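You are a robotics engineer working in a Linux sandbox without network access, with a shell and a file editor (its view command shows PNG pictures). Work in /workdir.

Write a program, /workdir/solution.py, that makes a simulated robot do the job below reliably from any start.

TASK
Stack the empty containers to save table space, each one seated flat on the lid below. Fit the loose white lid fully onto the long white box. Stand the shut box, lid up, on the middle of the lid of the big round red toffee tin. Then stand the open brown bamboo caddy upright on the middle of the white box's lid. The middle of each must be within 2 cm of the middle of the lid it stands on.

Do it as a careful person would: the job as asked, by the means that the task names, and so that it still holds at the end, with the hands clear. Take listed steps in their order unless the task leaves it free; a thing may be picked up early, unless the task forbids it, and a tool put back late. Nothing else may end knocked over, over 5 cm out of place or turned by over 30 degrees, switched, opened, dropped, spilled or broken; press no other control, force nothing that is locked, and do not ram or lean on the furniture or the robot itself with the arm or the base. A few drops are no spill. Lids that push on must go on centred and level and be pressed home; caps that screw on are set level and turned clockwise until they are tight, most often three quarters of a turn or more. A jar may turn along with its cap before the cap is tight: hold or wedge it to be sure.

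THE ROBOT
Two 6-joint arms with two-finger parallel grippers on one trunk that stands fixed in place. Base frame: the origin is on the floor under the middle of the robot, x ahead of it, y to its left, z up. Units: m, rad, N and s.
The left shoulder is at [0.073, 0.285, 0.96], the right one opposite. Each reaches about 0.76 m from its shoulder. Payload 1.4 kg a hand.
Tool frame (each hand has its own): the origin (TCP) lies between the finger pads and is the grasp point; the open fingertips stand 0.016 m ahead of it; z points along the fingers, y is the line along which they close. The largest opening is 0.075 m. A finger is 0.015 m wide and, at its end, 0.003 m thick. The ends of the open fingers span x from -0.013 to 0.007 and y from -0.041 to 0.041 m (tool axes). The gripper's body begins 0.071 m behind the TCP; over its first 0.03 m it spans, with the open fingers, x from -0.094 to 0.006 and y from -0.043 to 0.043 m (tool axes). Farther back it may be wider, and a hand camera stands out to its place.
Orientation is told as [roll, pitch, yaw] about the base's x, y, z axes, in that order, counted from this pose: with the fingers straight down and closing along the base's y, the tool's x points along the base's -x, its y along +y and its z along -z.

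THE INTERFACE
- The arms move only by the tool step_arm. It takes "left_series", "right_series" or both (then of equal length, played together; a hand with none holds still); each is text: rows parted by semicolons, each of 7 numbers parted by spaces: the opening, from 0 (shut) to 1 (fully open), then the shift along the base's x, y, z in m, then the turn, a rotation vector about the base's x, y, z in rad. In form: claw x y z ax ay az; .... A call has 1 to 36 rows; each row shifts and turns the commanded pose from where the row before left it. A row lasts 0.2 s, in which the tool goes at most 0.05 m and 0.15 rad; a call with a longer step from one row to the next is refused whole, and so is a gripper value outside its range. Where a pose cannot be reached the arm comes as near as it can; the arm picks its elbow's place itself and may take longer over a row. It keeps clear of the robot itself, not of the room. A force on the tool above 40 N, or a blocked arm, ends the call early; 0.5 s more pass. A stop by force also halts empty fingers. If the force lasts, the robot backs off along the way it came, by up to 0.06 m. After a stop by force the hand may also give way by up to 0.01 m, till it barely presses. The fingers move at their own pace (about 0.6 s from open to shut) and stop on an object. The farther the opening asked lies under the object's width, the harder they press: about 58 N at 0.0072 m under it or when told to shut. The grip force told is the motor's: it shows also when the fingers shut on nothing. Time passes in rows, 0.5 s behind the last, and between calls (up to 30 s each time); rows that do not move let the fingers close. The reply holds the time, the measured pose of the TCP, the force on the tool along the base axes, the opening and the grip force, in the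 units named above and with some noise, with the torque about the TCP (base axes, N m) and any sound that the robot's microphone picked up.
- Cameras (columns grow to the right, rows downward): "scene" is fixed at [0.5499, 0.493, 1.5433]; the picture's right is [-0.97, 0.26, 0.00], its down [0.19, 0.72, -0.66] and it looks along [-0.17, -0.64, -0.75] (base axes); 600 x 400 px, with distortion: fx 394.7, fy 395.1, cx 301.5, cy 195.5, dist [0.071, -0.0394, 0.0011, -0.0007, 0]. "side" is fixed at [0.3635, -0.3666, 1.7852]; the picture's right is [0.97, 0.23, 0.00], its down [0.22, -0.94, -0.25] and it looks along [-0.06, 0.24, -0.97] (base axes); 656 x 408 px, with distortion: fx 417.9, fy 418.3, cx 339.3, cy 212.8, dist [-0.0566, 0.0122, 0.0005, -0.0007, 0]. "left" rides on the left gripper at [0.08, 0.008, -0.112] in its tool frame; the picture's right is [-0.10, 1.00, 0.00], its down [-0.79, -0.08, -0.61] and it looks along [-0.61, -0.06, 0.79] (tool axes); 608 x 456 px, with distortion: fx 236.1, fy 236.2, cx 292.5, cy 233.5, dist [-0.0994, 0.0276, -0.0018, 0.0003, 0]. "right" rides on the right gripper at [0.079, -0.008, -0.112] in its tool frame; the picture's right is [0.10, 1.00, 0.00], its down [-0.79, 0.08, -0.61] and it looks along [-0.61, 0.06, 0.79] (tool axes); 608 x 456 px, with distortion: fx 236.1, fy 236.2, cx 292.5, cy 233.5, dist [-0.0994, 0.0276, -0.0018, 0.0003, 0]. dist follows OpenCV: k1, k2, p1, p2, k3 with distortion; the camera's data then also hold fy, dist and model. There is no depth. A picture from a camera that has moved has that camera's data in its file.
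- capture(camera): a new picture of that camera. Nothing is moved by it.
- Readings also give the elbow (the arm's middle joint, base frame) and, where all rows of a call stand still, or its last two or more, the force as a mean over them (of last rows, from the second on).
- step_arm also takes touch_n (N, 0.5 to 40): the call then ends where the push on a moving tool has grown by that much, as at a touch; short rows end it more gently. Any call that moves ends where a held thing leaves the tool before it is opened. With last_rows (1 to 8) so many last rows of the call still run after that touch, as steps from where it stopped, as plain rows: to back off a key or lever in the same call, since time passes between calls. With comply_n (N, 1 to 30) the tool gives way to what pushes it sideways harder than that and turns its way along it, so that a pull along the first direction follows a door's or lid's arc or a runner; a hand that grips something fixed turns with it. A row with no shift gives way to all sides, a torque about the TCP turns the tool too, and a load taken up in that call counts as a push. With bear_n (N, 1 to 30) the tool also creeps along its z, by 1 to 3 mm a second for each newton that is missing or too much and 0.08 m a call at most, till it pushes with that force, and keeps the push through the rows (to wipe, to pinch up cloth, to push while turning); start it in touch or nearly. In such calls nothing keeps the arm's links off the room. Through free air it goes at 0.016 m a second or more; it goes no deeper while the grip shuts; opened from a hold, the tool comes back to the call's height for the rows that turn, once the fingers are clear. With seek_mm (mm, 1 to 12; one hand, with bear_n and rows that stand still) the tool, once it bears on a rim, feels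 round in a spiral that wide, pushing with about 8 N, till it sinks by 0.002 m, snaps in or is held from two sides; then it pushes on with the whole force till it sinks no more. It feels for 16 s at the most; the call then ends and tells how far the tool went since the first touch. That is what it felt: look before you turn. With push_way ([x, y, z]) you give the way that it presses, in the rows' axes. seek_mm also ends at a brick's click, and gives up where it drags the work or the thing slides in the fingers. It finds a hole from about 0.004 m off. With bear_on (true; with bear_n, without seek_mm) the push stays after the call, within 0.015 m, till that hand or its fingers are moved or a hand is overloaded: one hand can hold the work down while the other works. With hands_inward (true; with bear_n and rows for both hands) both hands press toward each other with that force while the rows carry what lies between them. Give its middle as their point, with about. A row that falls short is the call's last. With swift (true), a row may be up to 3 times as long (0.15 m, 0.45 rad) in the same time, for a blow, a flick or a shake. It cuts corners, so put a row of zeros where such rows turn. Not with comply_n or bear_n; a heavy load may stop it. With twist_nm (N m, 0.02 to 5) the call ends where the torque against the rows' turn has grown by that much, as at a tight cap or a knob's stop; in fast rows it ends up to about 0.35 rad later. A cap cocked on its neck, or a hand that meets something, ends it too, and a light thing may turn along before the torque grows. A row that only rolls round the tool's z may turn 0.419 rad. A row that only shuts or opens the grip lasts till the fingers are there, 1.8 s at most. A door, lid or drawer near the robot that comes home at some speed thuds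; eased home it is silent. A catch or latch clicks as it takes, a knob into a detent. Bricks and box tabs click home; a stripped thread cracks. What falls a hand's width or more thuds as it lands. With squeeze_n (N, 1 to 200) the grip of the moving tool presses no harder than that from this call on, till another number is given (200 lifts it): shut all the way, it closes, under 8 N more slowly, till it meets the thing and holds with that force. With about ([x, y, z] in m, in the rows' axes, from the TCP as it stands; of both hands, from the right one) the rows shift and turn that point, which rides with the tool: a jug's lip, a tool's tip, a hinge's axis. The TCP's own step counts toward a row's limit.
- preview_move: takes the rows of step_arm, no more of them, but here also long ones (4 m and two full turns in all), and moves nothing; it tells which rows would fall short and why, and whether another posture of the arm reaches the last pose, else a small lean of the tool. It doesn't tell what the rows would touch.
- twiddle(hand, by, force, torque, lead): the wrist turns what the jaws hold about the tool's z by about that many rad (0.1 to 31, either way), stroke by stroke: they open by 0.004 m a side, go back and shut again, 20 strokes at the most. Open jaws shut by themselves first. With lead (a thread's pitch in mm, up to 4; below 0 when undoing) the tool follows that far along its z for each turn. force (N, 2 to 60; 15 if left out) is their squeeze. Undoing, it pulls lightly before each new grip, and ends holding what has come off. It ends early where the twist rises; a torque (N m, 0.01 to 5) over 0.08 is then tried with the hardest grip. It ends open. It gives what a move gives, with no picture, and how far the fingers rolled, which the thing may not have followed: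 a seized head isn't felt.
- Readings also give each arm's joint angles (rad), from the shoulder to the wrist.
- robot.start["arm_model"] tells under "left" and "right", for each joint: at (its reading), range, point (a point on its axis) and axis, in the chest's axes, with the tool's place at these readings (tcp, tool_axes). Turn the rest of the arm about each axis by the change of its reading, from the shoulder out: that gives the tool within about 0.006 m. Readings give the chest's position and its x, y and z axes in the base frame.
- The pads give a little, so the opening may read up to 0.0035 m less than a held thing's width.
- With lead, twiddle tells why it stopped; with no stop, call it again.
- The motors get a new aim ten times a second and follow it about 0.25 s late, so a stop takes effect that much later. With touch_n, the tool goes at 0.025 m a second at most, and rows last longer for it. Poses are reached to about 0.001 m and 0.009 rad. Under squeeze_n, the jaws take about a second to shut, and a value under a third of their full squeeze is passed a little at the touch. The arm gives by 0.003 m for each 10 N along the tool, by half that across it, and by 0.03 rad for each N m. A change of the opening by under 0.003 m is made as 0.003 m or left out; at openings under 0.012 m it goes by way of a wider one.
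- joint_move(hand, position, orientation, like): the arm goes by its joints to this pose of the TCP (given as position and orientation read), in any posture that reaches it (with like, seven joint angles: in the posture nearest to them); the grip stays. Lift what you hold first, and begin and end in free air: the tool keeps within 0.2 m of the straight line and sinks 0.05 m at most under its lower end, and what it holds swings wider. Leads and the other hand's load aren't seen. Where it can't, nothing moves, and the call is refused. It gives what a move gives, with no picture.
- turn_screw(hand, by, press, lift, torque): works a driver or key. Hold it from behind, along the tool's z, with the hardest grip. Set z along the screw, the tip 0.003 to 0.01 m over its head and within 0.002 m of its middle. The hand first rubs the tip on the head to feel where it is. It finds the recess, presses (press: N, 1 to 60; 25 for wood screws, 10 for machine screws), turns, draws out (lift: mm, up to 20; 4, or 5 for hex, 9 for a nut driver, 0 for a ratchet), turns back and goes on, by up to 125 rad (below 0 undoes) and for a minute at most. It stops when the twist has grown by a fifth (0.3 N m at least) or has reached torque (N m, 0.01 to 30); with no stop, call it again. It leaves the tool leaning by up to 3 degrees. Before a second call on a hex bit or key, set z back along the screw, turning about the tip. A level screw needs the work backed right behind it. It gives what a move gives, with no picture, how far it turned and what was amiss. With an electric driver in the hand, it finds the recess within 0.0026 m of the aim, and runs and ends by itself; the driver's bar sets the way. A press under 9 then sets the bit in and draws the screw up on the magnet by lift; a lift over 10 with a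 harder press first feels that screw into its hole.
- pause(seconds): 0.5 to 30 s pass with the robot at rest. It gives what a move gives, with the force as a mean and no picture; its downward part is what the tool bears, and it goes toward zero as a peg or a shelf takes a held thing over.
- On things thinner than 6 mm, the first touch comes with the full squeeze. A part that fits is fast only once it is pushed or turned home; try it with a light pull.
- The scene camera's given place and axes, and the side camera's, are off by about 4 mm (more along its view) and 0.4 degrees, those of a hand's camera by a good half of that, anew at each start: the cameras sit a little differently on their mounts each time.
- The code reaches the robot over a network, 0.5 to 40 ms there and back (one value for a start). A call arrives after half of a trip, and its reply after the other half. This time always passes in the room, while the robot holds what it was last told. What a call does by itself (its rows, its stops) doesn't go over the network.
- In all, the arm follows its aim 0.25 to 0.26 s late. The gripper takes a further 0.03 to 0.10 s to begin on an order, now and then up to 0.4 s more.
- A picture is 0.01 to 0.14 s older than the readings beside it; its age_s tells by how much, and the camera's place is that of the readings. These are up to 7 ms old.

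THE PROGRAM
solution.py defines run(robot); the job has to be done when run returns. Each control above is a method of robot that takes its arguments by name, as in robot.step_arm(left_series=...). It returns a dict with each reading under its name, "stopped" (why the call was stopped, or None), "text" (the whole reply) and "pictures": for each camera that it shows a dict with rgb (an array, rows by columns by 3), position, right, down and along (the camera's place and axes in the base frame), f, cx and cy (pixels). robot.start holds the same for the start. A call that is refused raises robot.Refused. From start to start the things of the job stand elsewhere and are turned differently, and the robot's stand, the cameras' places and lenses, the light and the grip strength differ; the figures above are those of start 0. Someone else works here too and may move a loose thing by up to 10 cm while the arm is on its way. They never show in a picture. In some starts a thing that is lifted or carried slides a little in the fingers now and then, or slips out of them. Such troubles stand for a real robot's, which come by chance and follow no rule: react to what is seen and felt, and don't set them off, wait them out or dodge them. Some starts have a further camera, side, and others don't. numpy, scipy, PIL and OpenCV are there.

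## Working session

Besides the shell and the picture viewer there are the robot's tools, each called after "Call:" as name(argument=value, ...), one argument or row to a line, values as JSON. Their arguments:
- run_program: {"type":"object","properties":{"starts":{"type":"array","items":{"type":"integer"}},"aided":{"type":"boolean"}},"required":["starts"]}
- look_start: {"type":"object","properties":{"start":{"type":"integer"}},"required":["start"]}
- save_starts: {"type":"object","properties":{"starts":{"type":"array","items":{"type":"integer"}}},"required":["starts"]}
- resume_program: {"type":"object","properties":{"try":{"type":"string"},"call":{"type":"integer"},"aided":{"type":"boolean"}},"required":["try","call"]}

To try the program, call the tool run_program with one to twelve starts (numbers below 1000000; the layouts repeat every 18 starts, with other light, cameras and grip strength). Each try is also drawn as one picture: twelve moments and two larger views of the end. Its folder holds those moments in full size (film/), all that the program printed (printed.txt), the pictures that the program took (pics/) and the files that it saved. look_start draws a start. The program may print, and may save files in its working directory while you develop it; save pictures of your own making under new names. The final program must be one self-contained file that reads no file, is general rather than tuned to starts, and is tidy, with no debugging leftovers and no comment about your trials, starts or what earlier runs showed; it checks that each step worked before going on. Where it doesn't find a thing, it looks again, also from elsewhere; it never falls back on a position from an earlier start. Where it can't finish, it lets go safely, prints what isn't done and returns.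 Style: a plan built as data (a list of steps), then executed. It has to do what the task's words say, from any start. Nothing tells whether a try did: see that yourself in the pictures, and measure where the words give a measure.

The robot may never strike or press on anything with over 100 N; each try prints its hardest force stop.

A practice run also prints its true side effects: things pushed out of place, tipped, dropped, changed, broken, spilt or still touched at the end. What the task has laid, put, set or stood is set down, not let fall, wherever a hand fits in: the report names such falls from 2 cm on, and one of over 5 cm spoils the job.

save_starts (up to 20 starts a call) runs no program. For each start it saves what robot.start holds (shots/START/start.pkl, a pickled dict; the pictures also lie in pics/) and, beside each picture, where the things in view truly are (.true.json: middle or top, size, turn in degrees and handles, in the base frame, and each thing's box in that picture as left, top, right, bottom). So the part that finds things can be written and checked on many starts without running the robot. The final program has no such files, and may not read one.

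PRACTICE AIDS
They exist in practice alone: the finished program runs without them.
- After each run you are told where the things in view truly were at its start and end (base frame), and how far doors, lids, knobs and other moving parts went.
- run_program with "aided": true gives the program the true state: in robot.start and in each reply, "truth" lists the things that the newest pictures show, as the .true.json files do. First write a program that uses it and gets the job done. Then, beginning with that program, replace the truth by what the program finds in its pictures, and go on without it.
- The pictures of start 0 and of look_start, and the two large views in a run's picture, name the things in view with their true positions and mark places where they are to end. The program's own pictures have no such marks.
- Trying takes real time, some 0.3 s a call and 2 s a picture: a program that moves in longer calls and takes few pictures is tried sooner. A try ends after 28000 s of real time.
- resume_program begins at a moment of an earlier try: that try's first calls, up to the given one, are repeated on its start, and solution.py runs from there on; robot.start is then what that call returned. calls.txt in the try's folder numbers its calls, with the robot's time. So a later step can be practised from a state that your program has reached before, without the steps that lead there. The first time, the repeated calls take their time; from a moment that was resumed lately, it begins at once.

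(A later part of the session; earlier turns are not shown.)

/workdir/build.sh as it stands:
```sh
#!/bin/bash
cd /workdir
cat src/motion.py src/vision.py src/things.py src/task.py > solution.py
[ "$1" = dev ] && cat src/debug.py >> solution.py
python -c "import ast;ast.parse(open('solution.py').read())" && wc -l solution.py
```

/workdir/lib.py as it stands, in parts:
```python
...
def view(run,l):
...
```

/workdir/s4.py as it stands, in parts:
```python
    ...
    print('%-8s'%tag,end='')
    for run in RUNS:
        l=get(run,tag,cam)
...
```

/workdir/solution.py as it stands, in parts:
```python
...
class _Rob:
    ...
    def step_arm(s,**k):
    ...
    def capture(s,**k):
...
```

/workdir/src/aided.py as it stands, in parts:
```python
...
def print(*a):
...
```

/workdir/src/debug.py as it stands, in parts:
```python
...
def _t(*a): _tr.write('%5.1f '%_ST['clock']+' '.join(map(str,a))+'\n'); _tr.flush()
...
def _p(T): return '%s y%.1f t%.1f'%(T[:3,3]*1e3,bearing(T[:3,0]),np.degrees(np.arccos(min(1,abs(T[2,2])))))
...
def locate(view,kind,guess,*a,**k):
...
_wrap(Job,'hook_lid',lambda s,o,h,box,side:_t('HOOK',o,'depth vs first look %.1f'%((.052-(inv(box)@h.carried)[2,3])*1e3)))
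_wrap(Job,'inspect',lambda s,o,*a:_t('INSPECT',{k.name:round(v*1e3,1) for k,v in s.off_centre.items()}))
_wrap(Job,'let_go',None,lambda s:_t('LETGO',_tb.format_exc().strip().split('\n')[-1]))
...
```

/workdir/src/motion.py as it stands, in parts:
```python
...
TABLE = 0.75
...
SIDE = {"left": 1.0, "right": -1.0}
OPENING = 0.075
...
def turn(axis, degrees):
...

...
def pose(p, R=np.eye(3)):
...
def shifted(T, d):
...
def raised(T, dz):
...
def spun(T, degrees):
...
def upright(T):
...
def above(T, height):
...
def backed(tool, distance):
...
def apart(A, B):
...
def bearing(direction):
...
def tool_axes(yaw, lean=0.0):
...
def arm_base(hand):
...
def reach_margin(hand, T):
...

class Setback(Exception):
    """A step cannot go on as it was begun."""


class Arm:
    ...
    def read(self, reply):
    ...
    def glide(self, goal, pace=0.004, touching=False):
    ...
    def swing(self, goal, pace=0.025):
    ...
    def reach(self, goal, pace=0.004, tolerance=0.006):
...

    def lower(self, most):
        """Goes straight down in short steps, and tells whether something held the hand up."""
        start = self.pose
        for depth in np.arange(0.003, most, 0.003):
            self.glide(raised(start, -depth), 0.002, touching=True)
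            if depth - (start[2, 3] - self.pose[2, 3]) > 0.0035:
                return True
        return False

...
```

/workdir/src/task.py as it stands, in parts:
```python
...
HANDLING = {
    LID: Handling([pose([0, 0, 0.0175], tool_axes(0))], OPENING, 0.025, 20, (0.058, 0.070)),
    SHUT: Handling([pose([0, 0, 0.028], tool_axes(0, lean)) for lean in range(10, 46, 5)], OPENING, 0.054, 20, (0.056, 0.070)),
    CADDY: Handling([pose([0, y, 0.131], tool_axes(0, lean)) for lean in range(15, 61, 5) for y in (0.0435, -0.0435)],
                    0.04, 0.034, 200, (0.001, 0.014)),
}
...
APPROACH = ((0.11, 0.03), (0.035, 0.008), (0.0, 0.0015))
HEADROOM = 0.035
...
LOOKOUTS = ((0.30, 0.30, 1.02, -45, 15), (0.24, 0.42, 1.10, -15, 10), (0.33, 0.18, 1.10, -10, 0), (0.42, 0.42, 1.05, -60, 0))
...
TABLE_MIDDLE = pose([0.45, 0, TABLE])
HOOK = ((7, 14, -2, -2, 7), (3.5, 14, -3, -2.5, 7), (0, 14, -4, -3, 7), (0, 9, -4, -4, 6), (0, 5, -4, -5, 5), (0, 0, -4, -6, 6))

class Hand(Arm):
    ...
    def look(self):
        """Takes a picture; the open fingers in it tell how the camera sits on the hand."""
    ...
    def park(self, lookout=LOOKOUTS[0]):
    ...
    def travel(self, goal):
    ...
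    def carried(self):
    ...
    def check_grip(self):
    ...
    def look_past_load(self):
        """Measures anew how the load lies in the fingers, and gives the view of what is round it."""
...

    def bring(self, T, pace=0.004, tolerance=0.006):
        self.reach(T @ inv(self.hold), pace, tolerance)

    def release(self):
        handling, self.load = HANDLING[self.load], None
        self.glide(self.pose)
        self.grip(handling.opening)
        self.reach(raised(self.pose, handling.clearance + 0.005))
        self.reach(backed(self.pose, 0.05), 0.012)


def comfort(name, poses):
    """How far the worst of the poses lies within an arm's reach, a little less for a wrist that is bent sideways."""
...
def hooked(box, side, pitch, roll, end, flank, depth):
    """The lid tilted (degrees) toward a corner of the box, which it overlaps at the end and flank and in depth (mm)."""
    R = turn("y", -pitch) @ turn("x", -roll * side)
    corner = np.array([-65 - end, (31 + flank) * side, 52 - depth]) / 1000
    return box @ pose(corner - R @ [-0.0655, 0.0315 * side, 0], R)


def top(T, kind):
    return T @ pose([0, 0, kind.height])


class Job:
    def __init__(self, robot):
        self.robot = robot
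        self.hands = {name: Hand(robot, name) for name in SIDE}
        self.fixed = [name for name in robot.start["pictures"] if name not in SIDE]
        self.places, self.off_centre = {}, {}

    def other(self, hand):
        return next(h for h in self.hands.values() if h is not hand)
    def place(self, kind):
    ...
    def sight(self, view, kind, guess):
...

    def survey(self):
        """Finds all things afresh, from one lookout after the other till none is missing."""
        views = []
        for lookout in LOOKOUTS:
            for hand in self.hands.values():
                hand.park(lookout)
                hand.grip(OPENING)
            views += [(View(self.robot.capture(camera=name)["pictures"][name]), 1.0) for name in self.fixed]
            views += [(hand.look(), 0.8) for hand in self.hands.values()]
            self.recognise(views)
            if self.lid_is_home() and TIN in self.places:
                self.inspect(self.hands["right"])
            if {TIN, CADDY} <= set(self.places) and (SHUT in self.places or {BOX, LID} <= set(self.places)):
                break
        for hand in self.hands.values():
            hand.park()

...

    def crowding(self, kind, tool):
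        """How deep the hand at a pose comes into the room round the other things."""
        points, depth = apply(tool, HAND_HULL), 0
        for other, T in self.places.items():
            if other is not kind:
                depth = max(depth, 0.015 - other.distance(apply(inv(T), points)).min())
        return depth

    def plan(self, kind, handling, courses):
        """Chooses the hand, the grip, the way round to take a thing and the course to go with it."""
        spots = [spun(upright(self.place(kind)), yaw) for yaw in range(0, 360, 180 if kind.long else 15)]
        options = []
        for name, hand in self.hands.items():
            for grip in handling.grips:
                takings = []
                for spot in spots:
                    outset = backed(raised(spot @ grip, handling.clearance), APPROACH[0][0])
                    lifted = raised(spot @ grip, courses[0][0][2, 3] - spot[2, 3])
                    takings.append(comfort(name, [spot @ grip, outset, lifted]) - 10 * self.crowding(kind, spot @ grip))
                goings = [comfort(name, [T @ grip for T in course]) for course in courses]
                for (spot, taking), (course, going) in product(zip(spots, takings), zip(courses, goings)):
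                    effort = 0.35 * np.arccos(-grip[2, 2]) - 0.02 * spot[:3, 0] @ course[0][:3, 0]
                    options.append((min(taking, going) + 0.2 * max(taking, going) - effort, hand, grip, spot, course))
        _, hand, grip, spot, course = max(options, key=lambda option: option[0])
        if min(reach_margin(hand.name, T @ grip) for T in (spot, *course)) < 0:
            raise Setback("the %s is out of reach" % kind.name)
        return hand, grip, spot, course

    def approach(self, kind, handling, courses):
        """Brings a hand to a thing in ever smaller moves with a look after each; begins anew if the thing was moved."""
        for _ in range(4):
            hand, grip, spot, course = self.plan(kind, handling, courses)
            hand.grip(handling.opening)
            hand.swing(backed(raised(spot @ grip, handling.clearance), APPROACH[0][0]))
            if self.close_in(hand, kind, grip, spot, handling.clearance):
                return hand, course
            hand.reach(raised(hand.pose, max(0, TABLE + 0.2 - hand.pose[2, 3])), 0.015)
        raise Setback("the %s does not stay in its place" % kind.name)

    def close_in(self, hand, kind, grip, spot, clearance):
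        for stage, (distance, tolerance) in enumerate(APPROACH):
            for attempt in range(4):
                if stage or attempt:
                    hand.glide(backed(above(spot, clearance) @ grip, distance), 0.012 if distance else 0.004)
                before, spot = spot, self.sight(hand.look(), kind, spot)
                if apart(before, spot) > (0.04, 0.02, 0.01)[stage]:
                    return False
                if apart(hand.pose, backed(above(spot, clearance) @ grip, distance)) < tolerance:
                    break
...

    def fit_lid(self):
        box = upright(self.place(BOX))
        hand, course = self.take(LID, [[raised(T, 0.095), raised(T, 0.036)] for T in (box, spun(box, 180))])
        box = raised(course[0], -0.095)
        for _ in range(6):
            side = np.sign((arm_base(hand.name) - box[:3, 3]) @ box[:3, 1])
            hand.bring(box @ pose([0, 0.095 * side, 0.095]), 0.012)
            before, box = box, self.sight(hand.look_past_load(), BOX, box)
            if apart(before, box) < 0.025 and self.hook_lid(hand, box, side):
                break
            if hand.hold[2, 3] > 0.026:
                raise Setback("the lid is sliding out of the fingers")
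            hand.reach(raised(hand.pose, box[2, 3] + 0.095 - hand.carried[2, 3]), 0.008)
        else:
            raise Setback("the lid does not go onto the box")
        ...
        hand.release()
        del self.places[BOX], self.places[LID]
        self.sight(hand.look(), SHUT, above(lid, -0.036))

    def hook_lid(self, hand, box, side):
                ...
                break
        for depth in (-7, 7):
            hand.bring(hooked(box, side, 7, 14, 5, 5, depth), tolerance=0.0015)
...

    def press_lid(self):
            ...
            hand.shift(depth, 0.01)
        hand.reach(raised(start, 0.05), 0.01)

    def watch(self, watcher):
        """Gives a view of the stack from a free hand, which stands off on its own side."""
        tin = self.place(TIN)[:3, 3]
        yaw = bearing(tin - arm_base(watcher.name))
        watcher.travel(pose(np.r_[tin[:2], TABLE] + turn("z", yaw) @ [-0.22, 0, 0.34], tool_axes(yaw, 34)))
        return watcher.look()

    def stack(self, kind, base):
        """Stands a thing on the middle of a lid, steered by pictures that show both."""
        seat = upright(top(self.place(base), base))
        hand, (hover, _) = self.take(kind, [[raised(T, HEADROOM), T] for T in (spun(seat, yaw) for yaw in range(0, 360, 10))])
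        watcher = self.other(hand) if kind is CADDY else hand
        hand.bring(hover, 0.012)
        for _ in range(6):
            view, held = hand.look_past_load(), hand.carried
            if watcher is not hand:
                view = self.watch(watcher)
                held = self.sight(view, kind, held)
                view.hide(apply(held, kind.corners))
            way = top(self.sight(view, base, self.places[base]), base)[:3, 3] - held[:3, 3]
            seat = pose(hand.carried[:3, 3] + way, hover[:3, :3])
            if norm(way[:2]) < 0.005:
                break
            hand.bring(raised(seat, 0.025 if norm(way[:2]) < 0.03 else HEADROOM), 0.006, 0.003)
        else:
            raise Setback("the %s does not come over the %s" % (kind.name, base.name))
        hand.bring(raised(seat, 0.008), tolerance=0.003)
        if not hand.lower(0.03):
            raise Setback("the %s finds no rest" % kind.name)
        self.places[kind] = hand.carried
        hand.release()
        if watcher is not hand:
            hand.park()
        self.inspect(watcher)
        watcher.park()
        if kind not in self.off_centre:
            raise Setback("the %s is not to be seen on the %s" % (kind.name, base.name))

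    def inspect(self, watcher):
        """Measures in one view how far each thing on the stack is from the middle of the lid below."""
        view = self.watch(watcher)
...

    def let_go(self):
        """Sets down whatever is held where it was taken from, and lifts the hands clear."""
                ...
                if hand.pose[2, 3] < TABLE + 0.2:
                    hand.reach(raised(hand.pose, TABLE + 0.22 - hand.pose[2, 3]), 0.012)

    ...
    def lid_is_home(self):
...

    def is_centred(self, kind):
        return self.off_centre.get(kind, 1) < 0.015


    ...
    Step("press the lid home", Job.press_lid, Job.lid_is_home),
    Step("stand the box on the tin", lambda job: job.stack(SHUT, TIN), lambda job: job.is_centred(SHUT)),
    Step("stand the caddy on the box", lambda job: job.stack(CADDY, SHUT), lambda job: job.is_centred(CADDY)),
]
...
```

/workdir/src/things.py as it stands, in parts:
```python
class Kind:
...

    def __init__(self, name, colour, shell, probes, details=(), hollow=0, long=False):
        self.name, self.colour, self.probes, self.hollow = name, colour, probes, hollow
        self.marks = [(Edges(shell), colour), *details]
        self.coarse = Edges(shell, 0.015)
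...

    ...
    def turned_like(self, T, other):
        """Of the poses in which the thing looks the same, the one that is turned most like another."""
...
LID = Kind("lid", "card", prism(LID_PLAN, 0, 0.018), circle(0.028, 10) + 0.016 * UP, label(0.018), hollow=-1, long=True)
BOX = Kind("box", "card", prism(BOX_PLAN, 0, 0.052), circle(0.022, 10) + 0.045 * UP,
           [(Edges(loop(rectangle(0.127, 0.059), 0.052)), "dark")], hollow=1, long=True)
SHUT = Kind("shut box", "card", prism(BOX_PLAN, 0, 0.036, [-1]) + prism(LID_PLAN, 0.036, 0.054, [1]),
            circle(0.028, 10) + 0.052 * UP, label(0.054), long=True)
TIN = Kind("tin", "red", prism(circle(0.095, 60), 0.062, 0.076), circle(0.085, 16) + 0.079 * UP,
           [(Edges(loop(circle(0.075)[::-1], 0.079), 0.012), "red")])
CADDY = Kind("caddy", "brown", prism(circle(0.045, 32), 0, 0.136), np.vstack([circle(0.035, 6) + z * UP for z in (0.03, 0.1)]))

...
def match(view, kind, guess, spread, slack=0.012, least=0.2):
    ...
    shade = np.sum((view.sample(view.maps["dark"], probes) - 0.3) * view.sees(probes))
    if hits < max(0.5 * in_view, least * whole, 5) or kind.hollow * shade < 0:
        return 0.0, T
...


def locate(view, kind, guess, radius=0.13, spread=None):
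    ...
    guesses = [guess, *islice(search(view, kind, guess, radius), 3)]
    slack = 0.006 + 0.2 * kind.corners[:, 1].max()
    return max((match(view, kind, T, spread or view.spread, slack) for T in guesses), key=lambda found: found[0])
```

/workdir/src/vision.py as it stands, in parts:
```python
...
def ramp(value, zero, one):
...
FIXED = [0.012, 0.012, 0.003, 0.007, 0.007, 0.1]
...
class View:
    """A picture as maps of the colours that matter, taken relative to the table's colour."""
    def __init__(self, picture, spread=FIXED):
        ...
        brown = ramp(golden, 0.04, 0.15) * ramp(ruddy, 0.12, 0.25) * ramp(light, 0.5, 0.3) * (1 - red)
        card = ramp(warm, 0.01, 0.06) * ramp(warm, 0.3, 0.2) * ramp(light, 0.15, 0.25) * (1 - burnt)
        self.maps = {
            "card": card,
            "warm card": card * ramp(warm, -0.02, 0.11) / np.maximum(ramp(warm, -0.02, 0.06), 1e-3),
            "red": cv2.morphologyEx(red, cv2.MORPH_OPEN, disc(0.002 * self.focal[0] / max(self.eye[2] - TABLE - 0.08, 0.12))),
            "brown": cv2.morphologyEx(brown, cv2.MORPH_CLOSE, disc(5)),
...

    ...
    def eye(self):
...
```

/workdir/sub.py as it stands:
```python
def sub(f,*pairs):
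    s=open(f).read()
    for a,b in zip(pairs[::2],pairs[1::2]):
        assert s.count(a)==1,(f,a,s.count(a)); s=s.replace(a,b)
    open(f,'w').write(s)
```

View /workdir/runs/017_start5/film.png

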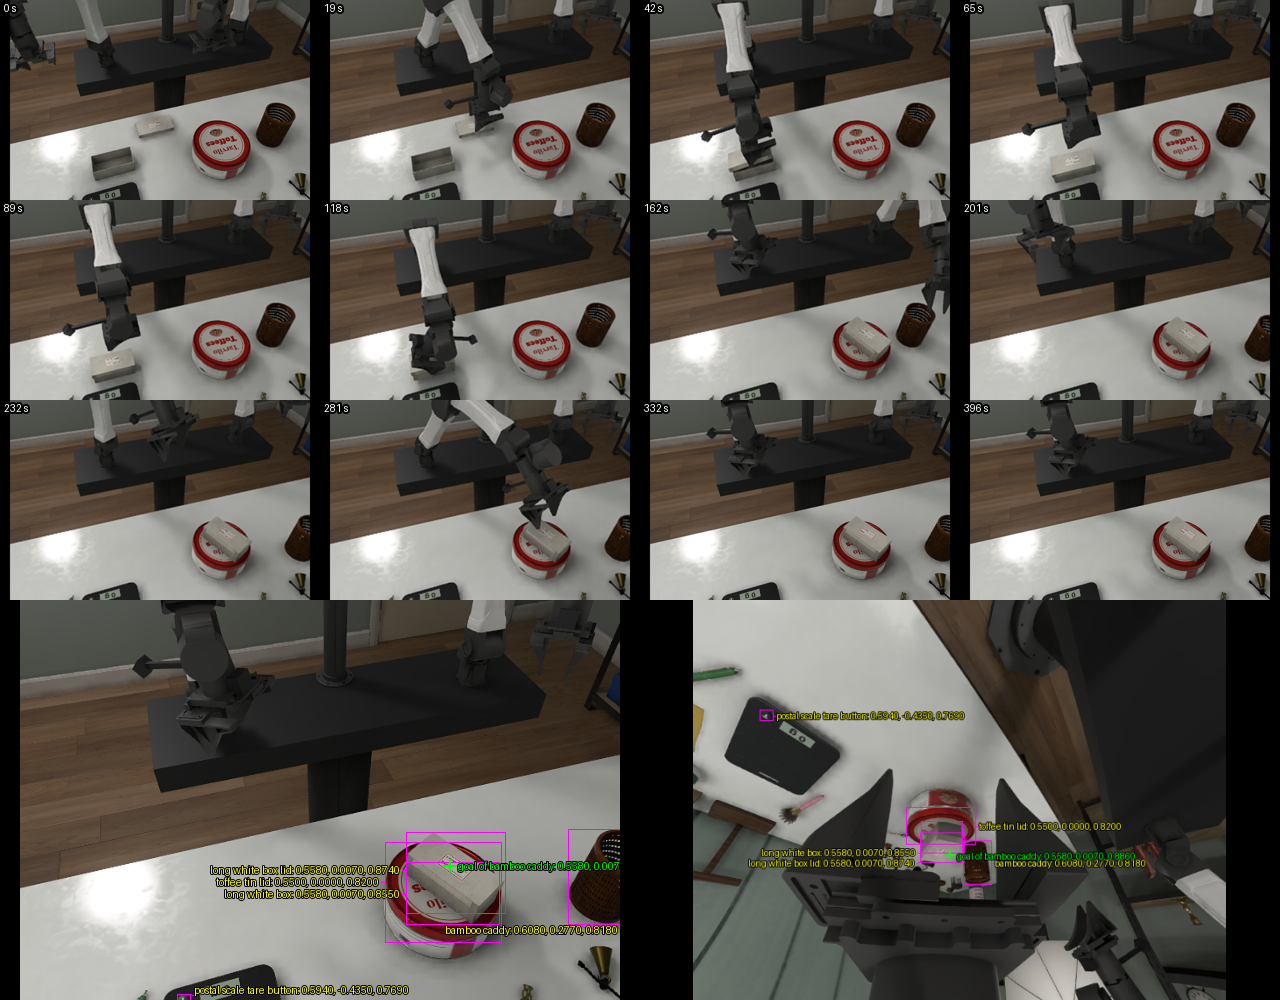

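```bash
cd /workdir && python - <<'E'
import pickle,numpy as np
M,_=pickle.load(open('runs/017_start5/moves.pkl','rb'))
np.set_printoptions(precision=4,suppress=True,linewidth=160)
for m in M:
    if m[-1]==130: print(m[1]); rows=m[1]
open('solution.py','w').write('''
import numpy as np
rows=np.array(%r)
def run(robot):
    for r in rows[:14]:
        rep=robot.step_arm(left_series=' '.join('%%.5f'%%v for v in r))
        c=robot.capture(camera='left')
        t=[t for t in c['truth'] if 'caddy' in t['name']]
        print(rep['clock'],rep['left_position'],rep['left_finger_gap'],rep['left_grip_force'],rep['stopped'],[(x['centre'],x['yaw'],x['tilt']) for x in t],[l for l in rep['text'].split('\\n') if 'heard' in l])
'''%rows.tolist())
E
```

```text
[[ 0.     -0.0009 -0.      0.0034 -0.0002  0.0066  0.    ]
 [ 0.     -0.0001 -0.      0.0048  0.      0.      0.    ]
 [ 0.     -0.0001 -0.      0.0061  0.      0.      0.    ]
 [ 0.     -0.0001 -0.      0.0079  0.      0.      0.    ]
 [ 0.     -0.0002 -0.      0.0099  0.      0.      0.    ]
 [ 0.     -0.0002 -0.      0.012   0.      0.      0.    ]
 [ 0.     -0.0002 -0.      0.0138  0.      0.      0.    ]
 [ 0.     -0.0003 -0.      0.0151  0.      0.      0.    ]
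 [ 0.     -0.0003 -0.      0.0158  0.      0.      0.    ]
 [ 0.     -0.0003 -0.      0.0158  0.      0.      0.    ]
 [ 0.     -0.0003 -0.      0.015   0.      0.      0.    ]
 [ 0.     -0.0002 -0.      0.0137  0.      0.      0.    ]
 [ 0.     -0.0002 -0.      0.0119  0.      0.      0.    ]
 [ 0.     -0.0002 -0.      0.0099  0.      0.      0.    ]
 [ 0.     -0.0001 -0.      0.0079  0.      0.      0.    ]
 [ 0.      0.0004  0.      0.0039 -0.0001  0.0048 -0.    ]
 [ 0.      0.0007  0.      0.0015 -0.0002  0.007   0.    ]
 [ 0.      0.0009  0.      0.0001 -0.0002  0.0083  0.    ]]
```

Call:
resume_program(
  try="017_start5",
  call=129,
  aided=true,
)

```text
start 5: the program ran to its end; ended at 183 s after 28 calls; force stops 0; side effects: none; picture: runs/018_start5/film.png
truly, at the start (base frame, m): long white box middle [0.494, -0.354, 0.776], turned -90.0 degrees; toffee tin lid middle [0.55, 0.0, 0.82], turned -90.0 degrees; bamboo caddy middle [0.531, 0.211, 0.818], turned -15.0 degrees; long white box lid middle [0.37, -0.18, 0.759], turned -90.0 degrees; toffee tin middle [0.55, 0.0, 0.788], turned -90.0 degrees
truly, at the end (base frame, m): long white box middle [0.559, 0.005, 0.855], turned 26.0 degrees; toffee tin lid middle [0.55, 0.0, 0.82], turned -90.0 degrees; bamboo caddy middle [0.617, 0.259, 0.818], turned -1.0 degrees; long white box lid middle [0.559, 0.005, 0.874], turned 26.0 degrees; tiny string bell middle [0.713, 0.204, 0.761], turned to 0.1 degrees (shut 0.0, open 360.0); brass turtle middle [0.683, 0.411, 0.757], turned -50.0 degrees; toffee tin middle [0.55, 0.0, 0.788], turned -90.0 degrees; tiny chain bell middle [0.725, 0.067, 0.756], turned to 0.0 degrees (shut 0.0, open 360.0); small string bell clapper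 middle [0.828, 0.271, 0.756], turned to -5.7 degrees (shut -28.0, open 28.0); small string bell middle [0.84, 0.265, 0.764], turned to -3.0 degrees (shut 0.0, open 360.0); postal scale tare button middle [0.594, -0.435, 0.769], slid to -0.0 (shut 0.0, open 0.002); large poly bag middle [0.663, 0.544, 0.752]; mini cow bell clip jaw middle [0.854, 0.051, 0.793], turned to -0.0 degrees (shut 0.0, open 32.0); ribbed bell middle [0.855, 0.097, 0.766], turned -42.0 degrees
truly, parts that move: postal scale tare button slides from 0 (shut) to 2 (open) mm: -0 at the start, -0 to -0 on the way, -0 at the end; small chain bell turns from 0 (shut) to 360 (open) degrees: -0.2 at the start, -0.2 to -0.2 on the way, -0.2 at the end; tiny chain bell turns from 0 (shut) to 360 (open) degrees: 0 at the start, 0 to 0 on the way, 0 at the end; tiny string bell turns from 0 (shut) to 360 (open) degrees: 0.1 at the start, 0.1 to 0.1 on the way, 0.1 at the end; mini cow bell clip jaw turns from 0 (shut) to 32 (open) degrees: -0 at the start, -0 to -0 on the way, -0 at the end; mini cow bell clip turns from -55 (shut) to 55 (open) degrees: -0.6 at the start, -0.6 to -0.6 on the way, -0.6 at the end; medium chain bell turns from 0 (shut) to 360 (open) degrees: -1.3 at the start, -1.3 to -1.3 on the way, -1.3 at the end; mini cow bell clip jaw turns from 0 (shut) to 32 (open) degrees: -0 at the start, -0 to -0 on the way, -0 at the end
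172.4 [0.5541, 0.252, 0.8927] 0.0076 49.9 None [([0.53, 0.216, 0.841], -21.0, 2)] []
173.2 [0.5547, 0.2521, 0.8981] 0.0076 49.6 None [([0.531, 0.216, 0.846], -21.0, 2)] []
174.0 [0.5543, 0.2528, 0.903] 0.0076 50.1 None [([0.531, 0.215, 0.852], -21.0, 2)] []
174.8 [0.5545, 0.2513, 0.9112] 0.0076 49.9 None [([0.531, 0.215, 0.859], -21.0, 2)] []
175.5 [0.5545, 0.2523, 0.9216] 0.0098 0.1 None [([0.561, 0.231, 0.832], -10.0, 20)] []
176.8 [0.5581, 0.2518, 0.9357] 0.0 38.8 stopped in row 1 (left hand): the held thing left the tool; the commanded pose is now the measured one [([0.617, 0.259, 0.818], -1.0, 0)] []
177.6 [0.555, 0.2518, 0.9386] 0.0 38.7 None [([0.617, 0.259, 0.818], -1.0, 0)] []
178.3 [0.5566, 0.2523, 0.9565] 0.0 38.6 None [([0.617, 0.259, 0.818], -1.0, 0)] []
179.1 [0.5559, 0.2514, 0.972] 0.0 38.9 None [([0.617, 0.259, 0.818], -1.0, 0)] []
179.9 [0.556, 0.252, 0.9875] 0.0 38.2 None [([0.617, 0.259, 0.818], -1.0, 0)] []
180.6 [0.5556, 0.2513, 1.0027] 0.0 38.5 None [([0.617, 0.259, 0.818], -1.0, 0)] []
181.4 [0.5557, 0.2517, 1.0156] 0.0 38.0 None [([0.617, 0.259, 0.818], -1.0, 0)] []
182.2 [0.5562, 0.2512, 1.0273] 0.0 38.5 None [([0.617, 0.259, 0.818], -1.0, 0)] []
182.9 [0.5564, 0.2512, 1.0373] 0.0 38.5 None [([0.617, 0.259, 0.818], -1.0, 0)] []
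```

```bash
cd /workdir && python - <<'E'
from sub import sub
sub('src/motion.py','''class Setback(Exception):''','''def within_reach(hand, T):
    """Draws a pose in toward the arm's base as far as it takes to lie well within reach."""
    inward = (arm_base(hand) - T[:3, 3]) * [1, 1, 0]
    return max((shifted(T, d * inward / norm(inward)) for d in np.arange(0, 0.1, 0.005)), key=lambda P: min(reach_margin(hand, P), 0.3))


def facing(hand, T):
    """Spins a pose till its x points away from the arm's base."""
    return spun(T, bearing((T[:3, 3] - arm_base(hand)) @ T[:3, :3]))


class Setback(Exception):''','''    def lower(self, most):''','''    def withdraw(self, goal):
        self.reach(within_reach(self.name, goal), 0.01)

    def lower(self, most):''')
sub('src/vision.py','''        card = ramp(warm, 0.01, 0.06) * ramp(warm, 0.3, 0.2) * ramp(light, 0.15, 0.25) * (1 - burnt)
''','''        pale = ramp(warm, 0.3, 0.2) * ramp(light, 0.15, 0.25) * (1 - burnt)
''','''            "card": card,
            "warm card": card * ramp(warm, -0.02, 0.11) / np.maximum(ramp(warm, -0.02, 0.06), 1e-3),
''','''            "card": pale * ramp(warm, 0.01, 0.06),
            "warm card": pale * ramp(warm, 0.01, 0.1),
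''')
sub('src/things.py','''details=(), hollow=0, long=False):
        self.name, self.colour, self.probes, self.hollow = name, colour, probes, hollow
''','''details=(), hollow=0, long=False, slack=0.012, share=0.5):
        self.name, self.colour, self.probes, self.hollow = name, colour, probes, hollow
        self.slack, self.share = slack, share
''','''0.079), 0.012), "red")])''','''0.079), 0.012), "red")], slack=0.025, share=0.3)''',
'''for z in (0.03, 0.1)]))''','''for z in (0.03, 0.1)]),
             slack=0.025, share=0.4)''','hits < max(0.5 * in_view','hits < max(kind.share * in_view',
'''    slack = 0.006 + 0.2 * kind.corners[:, 1].max()
''','','spread or view.spread, slack)','spread or view.spread, kind.slack)')
E
sed -i 's/^rng=.*/rng=np.random.default_rng(0)\nif len(sys.argv)>3:\n    for K in (LID,BOX,SHUT): K.colour="warm card"; K.marks[0]=(K.marks[0][0],"warm card")/' s4.py
sed -i 's/for run in RUNS:/for run in [r for r in RUNS if r[-1] not in "25" or sys.argv[1]=="lid"]:/' s4.py
for k in lid box shut; do echo $k; python s4.py $k 0;  echo; python s4.py $k 0 w; done; python s5.py | cut -c1-90 | awk '{print $1,$2,$4,$6,$7,$9,"|",$11,$13,$14,$16}' | paste - - | column -t
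```

```text
lid
lid140  |1.00 0.00   5   4   3  |1.00 0.00 -13  -5  -1  |1.00 0.04  -3  -2   3  |1.00 0.00   1   2   3  |1.00 0.02   8   1   5  |1.00 0.07  -2  12   2  |0.88 0.00  -5   6   2  
lid50   |1.00 0.02   3   5   2  |0.99 0.01  -9  -7  -1  |1.00 0.03  -3  -1   1  |1.00 0.01  -1   2   1  |0.99 0.07   2   4   4  |1.00 0.07  -3   9   1  |0.90 0.01  -6   2  -1  

lid140  |0.95 0.00   5   5   2  |0.98 0.00 -14  -5  -2  |0.99 0.04  -3  -2   1  |0.99 0.00   1   2   2  |0.99 0.02   8   2   4  |0.99 0.07  -2  13   2  |0.76 0.00  -5   7   0  
lid50   |0.99 0.02   3   5   1  |0.97 0.01  -9  -7  -2  |0.99 0.03  -3  -1   1  |1.00 0.01  -1   2   1  |0.99 0.07   2   4   3  |0.90 0.07  -3   9   1  |0.83 0.01  -6   2  -1  
box
lid140  |0.72 0.44   7  11   4  |0.64 0.34  -5  -4  -1  |0.53 0.12  -5  -4   3  |0.60 0.23   1  14  -5  |0.60 0.42 -12   1  -7  
lid50   |0.59 0.30   5  11   4  |0.56 0.20  -4  -3  -2  |0.33 0.00  31  28  -2  |0.47 0.10   1  11  -6  |0.00 0.14 -13  -3  -7  
lidheld |0.59 0.38   5  11   5  |0.59 0.25  -5  -5  -1  |0.38 0.14  32  27  -1  |0.55 0.15   0  11  -5  |0.40 0.18 -13  -4  -6  
beside  |0.72 0.62   4   4   3  |0.69 0.62  -2  -5  -1  |0.66 0.59  -1  -8   3  |0.67 0.63   1   7   2  |0.65 0.58  -3  -5  -1  

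lid140  |0.72 0.44   9  12   1  |0.64 0.34  -4  -4  -4  |0.53 0.16  -4  -4  -0  |0.60 0.23   2  14  -7  |0.60 0.42 -12   1 -10  
lid50   |0.61 0.30   7  12   2  |0.56 0.20  -4  -3  -2  |0.34 0.00  -2  -4  -5  |0.43 0.10   1  11  -6  |0.00 0.14 -12  -3  -9  
lidheld |0.63 0.38   8  12   3  |0.59 0.25  -4  -5  -2  |0.38 0.00  -4  -5  -1  |0.54 0.15   0  11  -5  |0.40 0.19 -12  -4  -9  
beside  |0.72 0.62   4   5   2  |0.68 0.62  -2  -5  -1  |0.64 0.59  -1  -8   1  |0.67 0.63   1   7   1  |0.65 0.58  -3  -5  -3  
shut
lidon   |0.93 0.00   3   1   6  |0.94 0.00  -2  -3   3  |0.94 0.01   1  -2   6  |0.94 0.00   2   5   3  |0.93 0.00  -3   0   0  
pressed |0.88 0.00   4   2   5  |0.93 0.00  -2  -3   2  |0.94 0.00   2  -2   5  |0.94 0.00   1   6   1  |0.93 0.00  -3   2  -0  
box130  |0.72 0.00   7  -1   1  |0.75 0.00  -4  -2   1  |0.82 0.00  -2  -6   4  |0.78 0.00   6   2   3  |0.83 0.00  -5   0   3  
box70   |0.87 0.02   5   0  -0  |0.86 0.03  -3  -1  -1  |0.87 0.00  -2  -6   4  |0.90 0.04   4   1   2  |0.98 0.02  -4  -1   2  
boxleft |0.69 0.18   3   2   5  |0.74 0.19  -2   2   3  |0.72 0.11  -1  19  17  |0.76 0.21  -1   6   9  |0.68 0.15  -3   4   3  
boxed   |0.60 0.06  -8   5   1  |0.65 0.00  -0 -12  -1  |0.50 0.47 -67 -59   7  |0.72 0.00   2  14  10  |0.74 0.14  14  -5  15  

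lidon   |0.88 0.00   4   1   3  |0.91 0.00  -2  -2   2  |0.94 0.01   1  -2   5  |0.92 0.00   2   5   2  |0.85 0.00  -3   0   0  
pressed |0.86 0.00   4   3   2  |0.91 0.00  -2  -2   1  |0.93 0.00   2  -2   4  |0.92 0.00   1   6   1  |0.84 0.00  -3   2  -0  
box130  |0.62 0.00   7  -1   1  |0.72 0.00  -4  -2   0  |0.84 0.00  -2  -6   4  |0.76 0.00   6   2   3  |0.78 0.00  -5   1   2  
box70   |0.82 0.02   5   1  -1  |0.83 0.03  -3  -1  -1  |0.85 0.00  -2  -6   4  |0.85 0.04   4   1   1  |0.95 0.02  -4  -1   2  
boxleft |0.66 0.17   3   3   4  |0.77 0.18  -2   2   3  |0.00 0.22  -1   3   3  |0.75 0.21  -1   6   8  |0.60 0.15  -2   4   2  
boxed   |0.63 0.06  -7   5   1  |0.76 0.00   2  -9  -4  |0.56 0.47 -59 -52   1  |0.74 0.00  -3   5  14  |0.72 0.14  15  -4  14  bash: column: command not found
```

```bash
cd /workdir && python - <<'E'
from sub import sub
import re
sub('src/vision.py','''        pale = ramp(warm, 0.3, 0.2) * ramp(light, 0.15, 0.25) * (1 - burnt)
''','','''            "card": pale * ramp(warm, 0.01, 0.06),
            "warm card": pale * ramp(warm, 0.01, 0.1),
''','''            "card": ramp(warm, 0.01, 0.09) * ramp(warm, 0.3, 0.2) * ramp(light, 0.15, 0.25) * (1 - burnt),
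''')
f='src/task.py'
sub(f,'range(10, 46, 5)','range(10, 51, 5)','range(15, 61, 5)','range(15, 71, 5)',
'''HOOK = ((7, 14, -2, -2, 7), (3.5, 14, -3, -2.5, 7), (0, 14, -4, -3, 7), (0, 9, -4, -4, 6), (0, 5, -4, -5, 5), (0, 0, -4, -6, 6))''',
'''LEVELS = TABLE + np.cumsum([0, TIN.height, SHUT.height])
HOOK = ((7, 14, -2, 5, 8), (4.5, 14, -3.5, 5, 7.5), (2, 14, -5.5, 5, 7.5), (0, 14, -6, 4, 7.5),
        (0, 14, -6, -2, 7), (0, 9, -6, -3.5, 6), (0, 4.5, -6, -5.5, 5.5), (0, 0, -6, -6, 6))''',
'R = turn("y", -pitch) @ turn("x", -roll * side)','R = turn("x", -roll * side) @ turn("y", -pitch)',
'for depth in (-7, 7):','for depth in (-7, 8):',
'''        self.reach(backed(self.pose, 0.05), 0.012)''','''        self.withdraw(backed(self.pose, 0.05))''',
'''    def bring(self, T, pace=0.004, tolerance=0.006):
''','''    def bring(self, T, pace=0.004, tolerance=0.006):
        if reach_margin(self.name, T @ inv(self.hold)) < 0:
            raise Setback("the %s cannot be brought that far" % self.load.name)
''',
'''def top(T, kind):
    return T @ pose([0, 0, kind.height])
''','''def station(name, spot, grip, clearance, distance):
    """The pose from which a hand looks at a thing that it is to take."""
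    T = backed(above(spot, clearance) @ grip, distance)
    return within_reach(name, T) if distance else T


def triangulate(views, kind, guess):
    """Gives a thing's pose as seen from the middle of the tin's lid. A view tells little along its line of sight."""
    found = [(grade, inv(lid) @ T, (T[:3, 3] - view.eye) @ lid[:3, :3]) for view, lid in views
             for grade, T in [locate(view, kind, lid @ guess, 0.08 if kind.long else 0.15, FIXED)] if grade]
    if not found:
        return None
    best = max(found, key=lambda f: f[0])[1]
    terms = [(grade * (np.eye(3) - 0.9 * np.outer(ray, ray) / (ray @ ray)), T[:3, 3]) for grade, T, ray in found if apart(T, best) < 0.025]
    return pose(np.linalg.solve(sum(W for W, _ in terms), sum(W @ p for W, p in terms)), best[:3, :3])
''',
'self.places, self.off_centre = {}, {}\n\n    def other','self.places, self.stacked, self.tried = {}, {}, Counter()\n\n    def other')
s=open(f).read()
a,b=s.index('    def survey(self):'),s.index('    def crowding(')
s=s[:a]+'''    def look_round(self, hands):
        return [View(self.robot.capture(camera=name)["pictures"][name]) for name in self.fixed] + [hand.look() for hand in hands]

    def survey(self):
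        """Finds all things afresh, from one lookout after the other till none is missing."""
        views = []
        for lookout in LOOKOUTS:
            for hand in self.hands.values():
                hand.park(lookout)
                hand.grip(OPENING)
            views += self.look_round(self.hands.values())
            self.recognise(views)
            if {TIN, CADDY} <= set(self.places) and (SHUT in self.places or {BOX, LID} <= set(self.places)):
                break
        for hand in self.hands.values():
            hand.park()

    def recognise(self, views):
        def find(kind):
            found = [(grade * (1 if view.spread is FIXED else 0.8), T) for view in views
                     for grade, T in [locate(view, kind, TABLE_MIDDLE, 0.6)]
                     if grade > kind.share + 0.1 and (TIN not in self.places or apart(T, self.places[TIN]) > 0.12)]
            if found:
                self.places[kind] = max(found, key=lambda f: f[0])[1]
            return bool(found)

        self.places = {}
        find(TIN)
        find(CADDY)
        if self.lid_is_home() and TIN in self.places:
            self.inspect(views)
        if SHUT not in self.places and find(BOX):
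            find(LID)
            for hand in self.hands.values():
                hand.heard = ""
        elif SHUT not in self.places:
            find(SHUT)

    def round_tin(self, views):
        """Pairs the views that show the tin with the middle of its lid as each of them has it."""
        tin = pose(self.place(TIN)[:3, 3])
        found = [(view, TIN.turned_like(T, tin)) for view in views for grade, T in [locate(view, TIN, tin)] if grade]
        if not found:
            raise Setback("the tin is not where it was")
        self.places[TIN] = found[0][1]
        return [(view, above(T, TIN.height)) for view, T in found]

    def inspect(self, views):
        """Measures what stands on the tin. Under the caddy the box hardly shows, so it then keeps its last measure."""
        views, box = self.round_tin(views), self.stacked.get(SHUT)
        caddy = None if box is None or CADDY in self.places else triangulate(views, CADDY, above(box, SHUT.height))
        if caddy is None:
            box = triangulate(views, SHUT, np.eye(4) if box is None else box)
        self.stacked = {kind: T for kind, T in ((SHUT, box), (CADDY, caddy)) if T is not None}
        self.places.update({kind: views[0][1] @ T for kind, T in self.stacked.items()})

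'''+s[b:]
a,b=s.index('    def plan(self'),s.index('    def fit_lid(')
s=s[:a]+'''    def plan(self, kind, handling, courses):
        """Chooses the hand, the grip, the way round to take a thing and the course to go with it."""
        spots = [spun(upright(self.place(kind)), yaw) for yaw in range(0, 360, 180 if kind.long else 15)]
        options = []
        for (name, hand), grip in product(self.hands.items(), handling.grips):
            takings = [comfort(name, [spot @ grip, raised(spot @ grip, handling.clearance)]) - 10 * self.crowding(kind, spot @ grip)
                       for spot in spots]
            goings = [comfort(name, [T @ grip for T in course]) for course in courses]
            for (spot, taking), (course, going) in product(zip(spots, takings), zip(courses, goings)):
                effort = 0.35 * np.arccos(-grip[2, 2]) - 0.02 * spot[:3, 0] @ course[0][:3, 0] + 0.03 * self.tried[name, id(grip)]
                options.append((min(taking, going) + 0.2 * max(taking, going) - effort, hand, grip, spot, course))
        _, hand, grip, spot, course = max(options, key=lambda option: option[0])
        if min(reach_margin(hand.name, T @ grip) for T in (spot, *course)) < 0:
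            raise Setback("the %s is out of reach" % kind.name)
        self.tried[hand.name, id(grip)] += 1
        return hand, grip, spot, course

    def approach(self, kind, handling, courses):
        """Brings a hand to a thing in ever smaller moves with a look after each; begins anew if the thing was moved."""
        for _ in range(4):
            hand, grip, spot, course = self.plan(kind, handling, courses)
            self.other(hand).park()
            hand.grip(handling.opening)
            hand.swing(station(hand.name, spot, grip, handling.clearance, APPROACH[0][0]))
            if self.close_in(hand, kind, grip, spot, handling.clearance):
                return hand, course
            hand.withdraw(raised(hand.pose, max(0, TABLE + 0.2 - hand.pose[2, 3])))
        raise Setback("the %s does not stay in its place" % kind.name)

    def close_in(self, hand, kind, grip, spot, clearance):
        for stage, (distance, tolerance) in enumerate(APPROACH):
            for attempt in range(4):
                if stage or attempt:
                    hand.glide(station(hand.name, spot, grip, clearance, distance), 0.012 if distance else 0.004)
                before, spot = spot, self.sight(hand.look(), kind, spot)
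                if apart(before, spot) > (0.045, 0.02, 0.01)[stage]:
                    return False
                if apart(hand.pose, station(hand.name, spot, grip, clearance, distance)) < tolerance:
                    break
        goal = raised(above(spot, clearance) @ grip, -clearance)
        for height in np.arange(0.005, clearance - 0.01, 0.02)[::-1]:
            hand.glide(raised(goal, height))
        hand.reach(goal, 0.003, 0.002)
        return True

    def take(self, kind, courses):
        """Picks a thing up and lifts it; gives the hand and the pose at which its course begins, as that arm reckons height."""
        handling = HANDLING[kind]
        hand, course = self.approach(kind, handling, courses)
        hand.load, hand.taken_from = kind, self.places.pop(kind)
        hand.hold = inv(hand.pose) @ hand.taken_from
        outset = raised(course[0], min(hand.taken_from[2, 3] - LEVELS, key=abs))
        hand.grip(0, squeeze_n=handling.squeeze)
        hand.check_grip()
        hand.reach(raised(hand.pose, 0.02))
        hand.look_past_load()
        hand.withdraw(raised(hand.pose, max(0, outset[2, 3] - hand.carried[2, 3])))
        hand.check_grip()
        return hand, outset

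'''+s[b:]
a,b=s.index('    def watch(self'),s.index('    def let_go(')
s=s[:a]+'''    def watch(self, watcher):
        """Gives views of the stack from the fixed cameras and from a free hand, which stands off on its own side."""
        post = facing(watcher.name, pose(np.r_[self.place(TIN)[:2, 3], TABLE]))
        watcher.travel(post @ pose([-0.22, 0, 0.34], tool_axes(0, 34)))
        return self.look_round([watcher])

    def seat_on_tin(self, hand):
        return above(self.sight(hand.look_past_load(), TIN, self.places[TIN]), TIN.height)

    def seat_on_box(self, hand):
        hand.look_past_load()
        seat = above(self.stacked[SHUT], SHUT.height)
        caddy = triangulate(self.round_tin(self.watch(self.other(hand))), CADDY, above(seat, HEADROOM))
        if caddy is None:
            raise Setback("the caddy is not to be seen over the box")
        return pose((hand.carried + seat - caddy)[:3, 3])

    def stack(self, kind, base, find_seat):
        """Stands a thing on the middle of a lid, steered by pictures that show both."""
        seat = upright(above(self.place(base), base.height))
        hand, hover = self.take(kind, [[raised(T, HEADROOM), T] for T in (facing(name, seat) for name in SIDE)])
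        for _ in range(6):
            hand.bring(hover, 0.012 if apart(hover, hand.carried) > 0.03 else 0.004, 0.003)
            seat = facing(hand.name, find_seat(hand))
            hover = above(seat, HEADROOM)
            if apart(hover, hand.carried) < 0.005:
                break
        else:
            raise Setback("the %s does not come over the %s" % (kind.name, base.name))
        hand.bring(above(seat, 0.008), tolerance=0.003)
        if not hand.lower(0.03):
            raise Setback("the %s finds no rest" % kind.name)
        hand.release()
        if kind is CADDY:
            hand.park()
        self.inspect(self.watch(self.other(hand) if kind is CADDY else hand))
        if kind not in self.stacked:
            raise Setback("the %s is not to be seen on the %s" % (kind.name, base.name))

'''+s[b:]
open(f,'w').write(s)
sub(f,'''        hand, course = self.take(LID, [[raised(T, 0.095), raised(T, 0.036)] for T in (box, spun(box, 180))])
        box = raised(course[0], -0.095)
''','''        hand, outset = self.take(LID, [[raised(T, 0.095), raised(T, 0.036)] for T in (box, spun(box, 180))])
        box = raised(outset, -0.095)
''','del self.places[BOX], self.places[LID]','del self.places[BOX]',
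'''        hand.reach(raised(start, 0.05), 0.01)''','''        hand.withdraw(raised(start, 0.05))''',
'''                    hand.reach(raised(hand.pose, TABLE + 0.22 - hand.pose[2, 3]), 0.012)''','''                    hand.withdraw(raised(hand.pose, TABLE + 0.22 - hand.pose[2, 3]))''',
'''    def is_centred(self, kind):
        return self.off_centre.get(kind, 1) < 0.015
''','''    def box_is_centred(self):
        return SHUT in self.stacked and apart(self.stacked[SHUT], np.eye(4)) < 0.014

    def caddy_is_centred(self):
        return CADDY in self.stacked and apart(self.stacked[CADDY], self.stacked[SHUT]) < 0.014
''','''lambda job: job.stack(SHUT, TIN), lambda job: job.is_centred(SHUT))''','''lambda job: job.stack(SHUT, TIN, job.seat_on_tin), Job.box_is_centred)''',
'''lambda job: job.stack(CADDY, SHUT), lambda job: job.is_centred(CADDY))''','''lambda job: job.stack(CADDY, SHUT, job.seat_on_box), Job.caddy_is_centred)''')
sub('src/debug.py',"""_t('INSPECT',{k.name:round(v*1e3,1) for k,v in s.off_centre.items()}))""","""_t('INSPECT',{k.name:_p(v) for k,v in s.stacked.items()},_rel()))
def _rel():
    t=_ST['truth']
    return '' if not t else 'TRUE '+' '.join(str(np.round(np.subtract(t[n]['centre'],t['toffee tin lid']['centre'])*1e3)) for n in ('long white box','bamboo caddy') if n in t)
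_tri=triangulate
def triangulate(views,kind,guess):
    o=_tri(views,kind,guess); _t('  TRI',kind.name,None if o is None else _p(o),_rel()); return o""")
E
./build.sh dev
```

```text
982 solution.py
```

Call:
run_program(
  starts=[1,3,4],
  aided=true,
)

```text
start 1: the program ran to its end; ended at 156 s after 128 calls; force stops 0; side effects: none; picture: runs/019_start1/film.png
truly, at the start (base frame, m): long white box middle [0.503, -0.249, 0.776], turned -90.0 degrees; toffee tin lid middle [0.55, 0.0, 0.82], turned -90.0 degrees; bamboo caddy middle [0.512, 0.248, 0.818], turned 90.0 degrees; long white box lid middle [0.37, -0.18, 0.759], turned -90.0 degrees; toffee tin middle [0.55, 0.0, 0.788], turned -90.0 degrees; postal scale tare button middle [0.594, -0.435, 0.769], slid to -0.0 (shut 0.0, open 0.002); postal scale middle [0.68, -0.38, 0.759], turned -90.0 degrees
truly, at the end (base frame, m): long white box middle [0.559, 0.001, 0.855], turned -150.0 degrees; toffee tin lid middle [0.55, 0.0, 0.82], turned -90.0 degrees; bamboo caddy middle [0.562, 0.002, 0.951], turned 74.0 degrees; long white box lid middle [0.559, 0.001, 0.874], turned -150.0 degrees; postal scale tare button middle [0.594, -0.435, 0.769], slid to -0.0 (shut 0.0, open 0.002)
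truly, parts that move: postal scale tare button slides from 0 (shut) to 2 (open) mm: -0 at the start, -0 to -0 on the way, -0 at the end; small chain bell clapper turns from -26 (shut) to 26 (open) degrees: 0 at the start, 0 to 0 on the way, 0 at the end; small chain bell turns from 0 (shut) to 360 (open) degrees: -0.2 at the start, -0.2 to -0.2 on the way, -0.2 at the end; tiny chain bell turns from 0 (shut) to 360 (open) degrees: 0 at the start, 0 to 0 on the way, 0 at the end; medium chain bell clapper turns from -25 (shut) to 25 (open) degrees: 0 at the start, 0 to 0 on the way, 0 at the end; medium chain bell turns from 0 (shut) to 360 (open) degrees: -1.3 at the start, -1.3 to -1.3 on the way, -1.3 at the end; large chain bell turns from 0 (shut) to 360 (open) degrees: 0.3 at the start, 0.3 to 0.3 on the way, 0.3 at the end; tiny string bell turns from 0 (shut) to 360 (open) degrees: 0.1 at the start, 0.1 to 0.1 on the way, 0.1 at the end
done

start 3: the program ran to its end; ended at 150 s after 119 calls; force stops 0; side effects: none; picture: runs/019_start3/film.png
truly, at the start (base frame, m): long white box middle [0.481, -0.217, 0.776], turned -90.0 degrees; toffee tin lid middle [0.55, 0.05, 0.82], turned -90.0 degrees; bamboo caddy middle [0.423, 0.258, 0.818], turned 166.0 degrees; long white box lid middle [0.37, -0.13, 0.759], turned -90.0 degrees; toffee tin middle [0.55, 0.05, 0.788], turned -90.0 degrees; postal scale tare button middle [0.594, -0.385, 0.769], slid to -0.0 (shut 0.0, open 0.002); postal scale middle [0.68, -0.33, 0.759], turned -90.0 degrees; pen middle [0.615, -0.475, 0.755], turned -30.0 degrees
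truly, at the end (base frame, m): long white box middle [0.555, 0.052, 0.855], turned -144.0 degrees; toffee tin lid middle [0.55, 0.05, 0.82], turned -90.0 degrees; bamboo caddy middle [0.553, 0.052, 0.951], turned 177.0 degrees; long white box lid middle [0.555, 0.052, 0.874], turned -144.0 degrees; postal scale tare button middle [0.594, -0.385, 0.769], slid to -0.0 (shut 0.0, open 0.002); toffee tin middle [0.55, 0.05, 0.788], turned -90.0 degrees; pen middle [0.615, -0.475, 0.755], turned -30.0 degrees
truly, parts that move: postal scale tare button slides from 0 (shut) to 2 (open) mm: -0 at the start, -0 to -0 on the way, -0 at the end; small chain bell clapper turns from -26 (shut) to 26 (open) degrees: 0 at the start, 0 to 0 on the way, 0 at the end; tiny chain bell turns from 0 (shut) to 360 (open) degrees: 0 at the start, 0 to 0 on the way, 0 at the end; small chain bell turns from 0 (shut) to 360 (open) degrees: -0.2 at the start, -0.2 to -0.2 on the way, -0.2 at the end; medium chain bell clapper turns from -25 (shut) to 25 (open) degrees: 0 at the start, 0 to 0 on the way, 0 at the end; medium chain bell turns from 0 (shut) to 360 (open) degrees: -1.3 at the start, -1.3 to -1.3 on the way, -1.3 at the end; tiny string bell turns from 0 (shut) to 360 (open) degrees: 0.1 at the start, 0.1 to 0.1 on the way, 0.1 at the end; mini cow bell clip jaw turns from 0 (shut) to 32 (open) degrees: -0 at the start, -0 to -0 on the way, -0 at the end
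done

start 4: the program ran to its end; ended at 209 s after 161 calls; force stops 0; side effects: caddy tipped; caddy was dropped, not set down; picture: runs/019_start4/film.png
truly, at the start (base frame, m): long white box middle [0.57, -0.34, 0.776], turned -90.0 degrees; toffee tin lid middle [0.6, -0.05, 0.82], turned -90.0 degrees; bamboo caddy middle [0.396, 0.131, 0.818], turned -172.0 degrees; long white box lid middle [0.42, -0.23, 0.759], turned -90.0 degrees; toffee tin middle [0.6, -0.05, 0.788], turned -90.0 degrees
truly, at the end (base frame, m): long white box middle [0.583, -0.335, 0.776], turned -92.0 degrees; toffee tin lid middle [0.6, -0.05, 0.82], turned -90.0 degrees; bamboo caddy middle [0.661, 0.176, 0.796], turned 124.0 degrees; long white box lid middle [0.583, -0.335, 0.795], turned -92.0 degrees
truly, parts that move: postal scale tare button slides from 0 (shut) to 2 (open) mm: -0 at the start, -0 to -0 on the way, -0 at the end; small chain bell clapper turns from -26 (shut) to 26 (open) degrees: 0 at the start, 0 to 0 on the way, 0 at the end; tiny chain bell turns from 0 (shut) to 360 (open) degrees: 0 at the start, 0 to 0 on the way, 0 at the end; small chain bell turns from 0 (shut) to 360 (open) degrees: -0.2 at the start, -0.2 to -0.2 on the way, -0.2 at the end; medium chain bell clapper turns from -25 (shut) to 25 (open) degrees: 0 at the start, 0 to 0 on the way, 0 at the end; medium chain bell turns from 0 (shut) to 360 (open) degrees: -1.3 at the start, -1.3 to -1.3 on the way, -1.3 at the end; tiny string bell turns from 0 (shut) to 360 (open) degrees: 0.1 at the start, 0.1 to 0.1 on the way, 0.1 at the end; mini cow bell clip jaw turns from 0 (shut) to 32 (open) degrees: -0 at the start, -0 to -0 on the way, -0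 at the end
stand the box on the tin: the shut box is out of reach
stand the caddy on the box: the caddy finds no rest
stand the caddy on the box: the caddy is not where it was
stand the caddy on the box: the caddy is not where it was
not done: stand the caddy on the box
```

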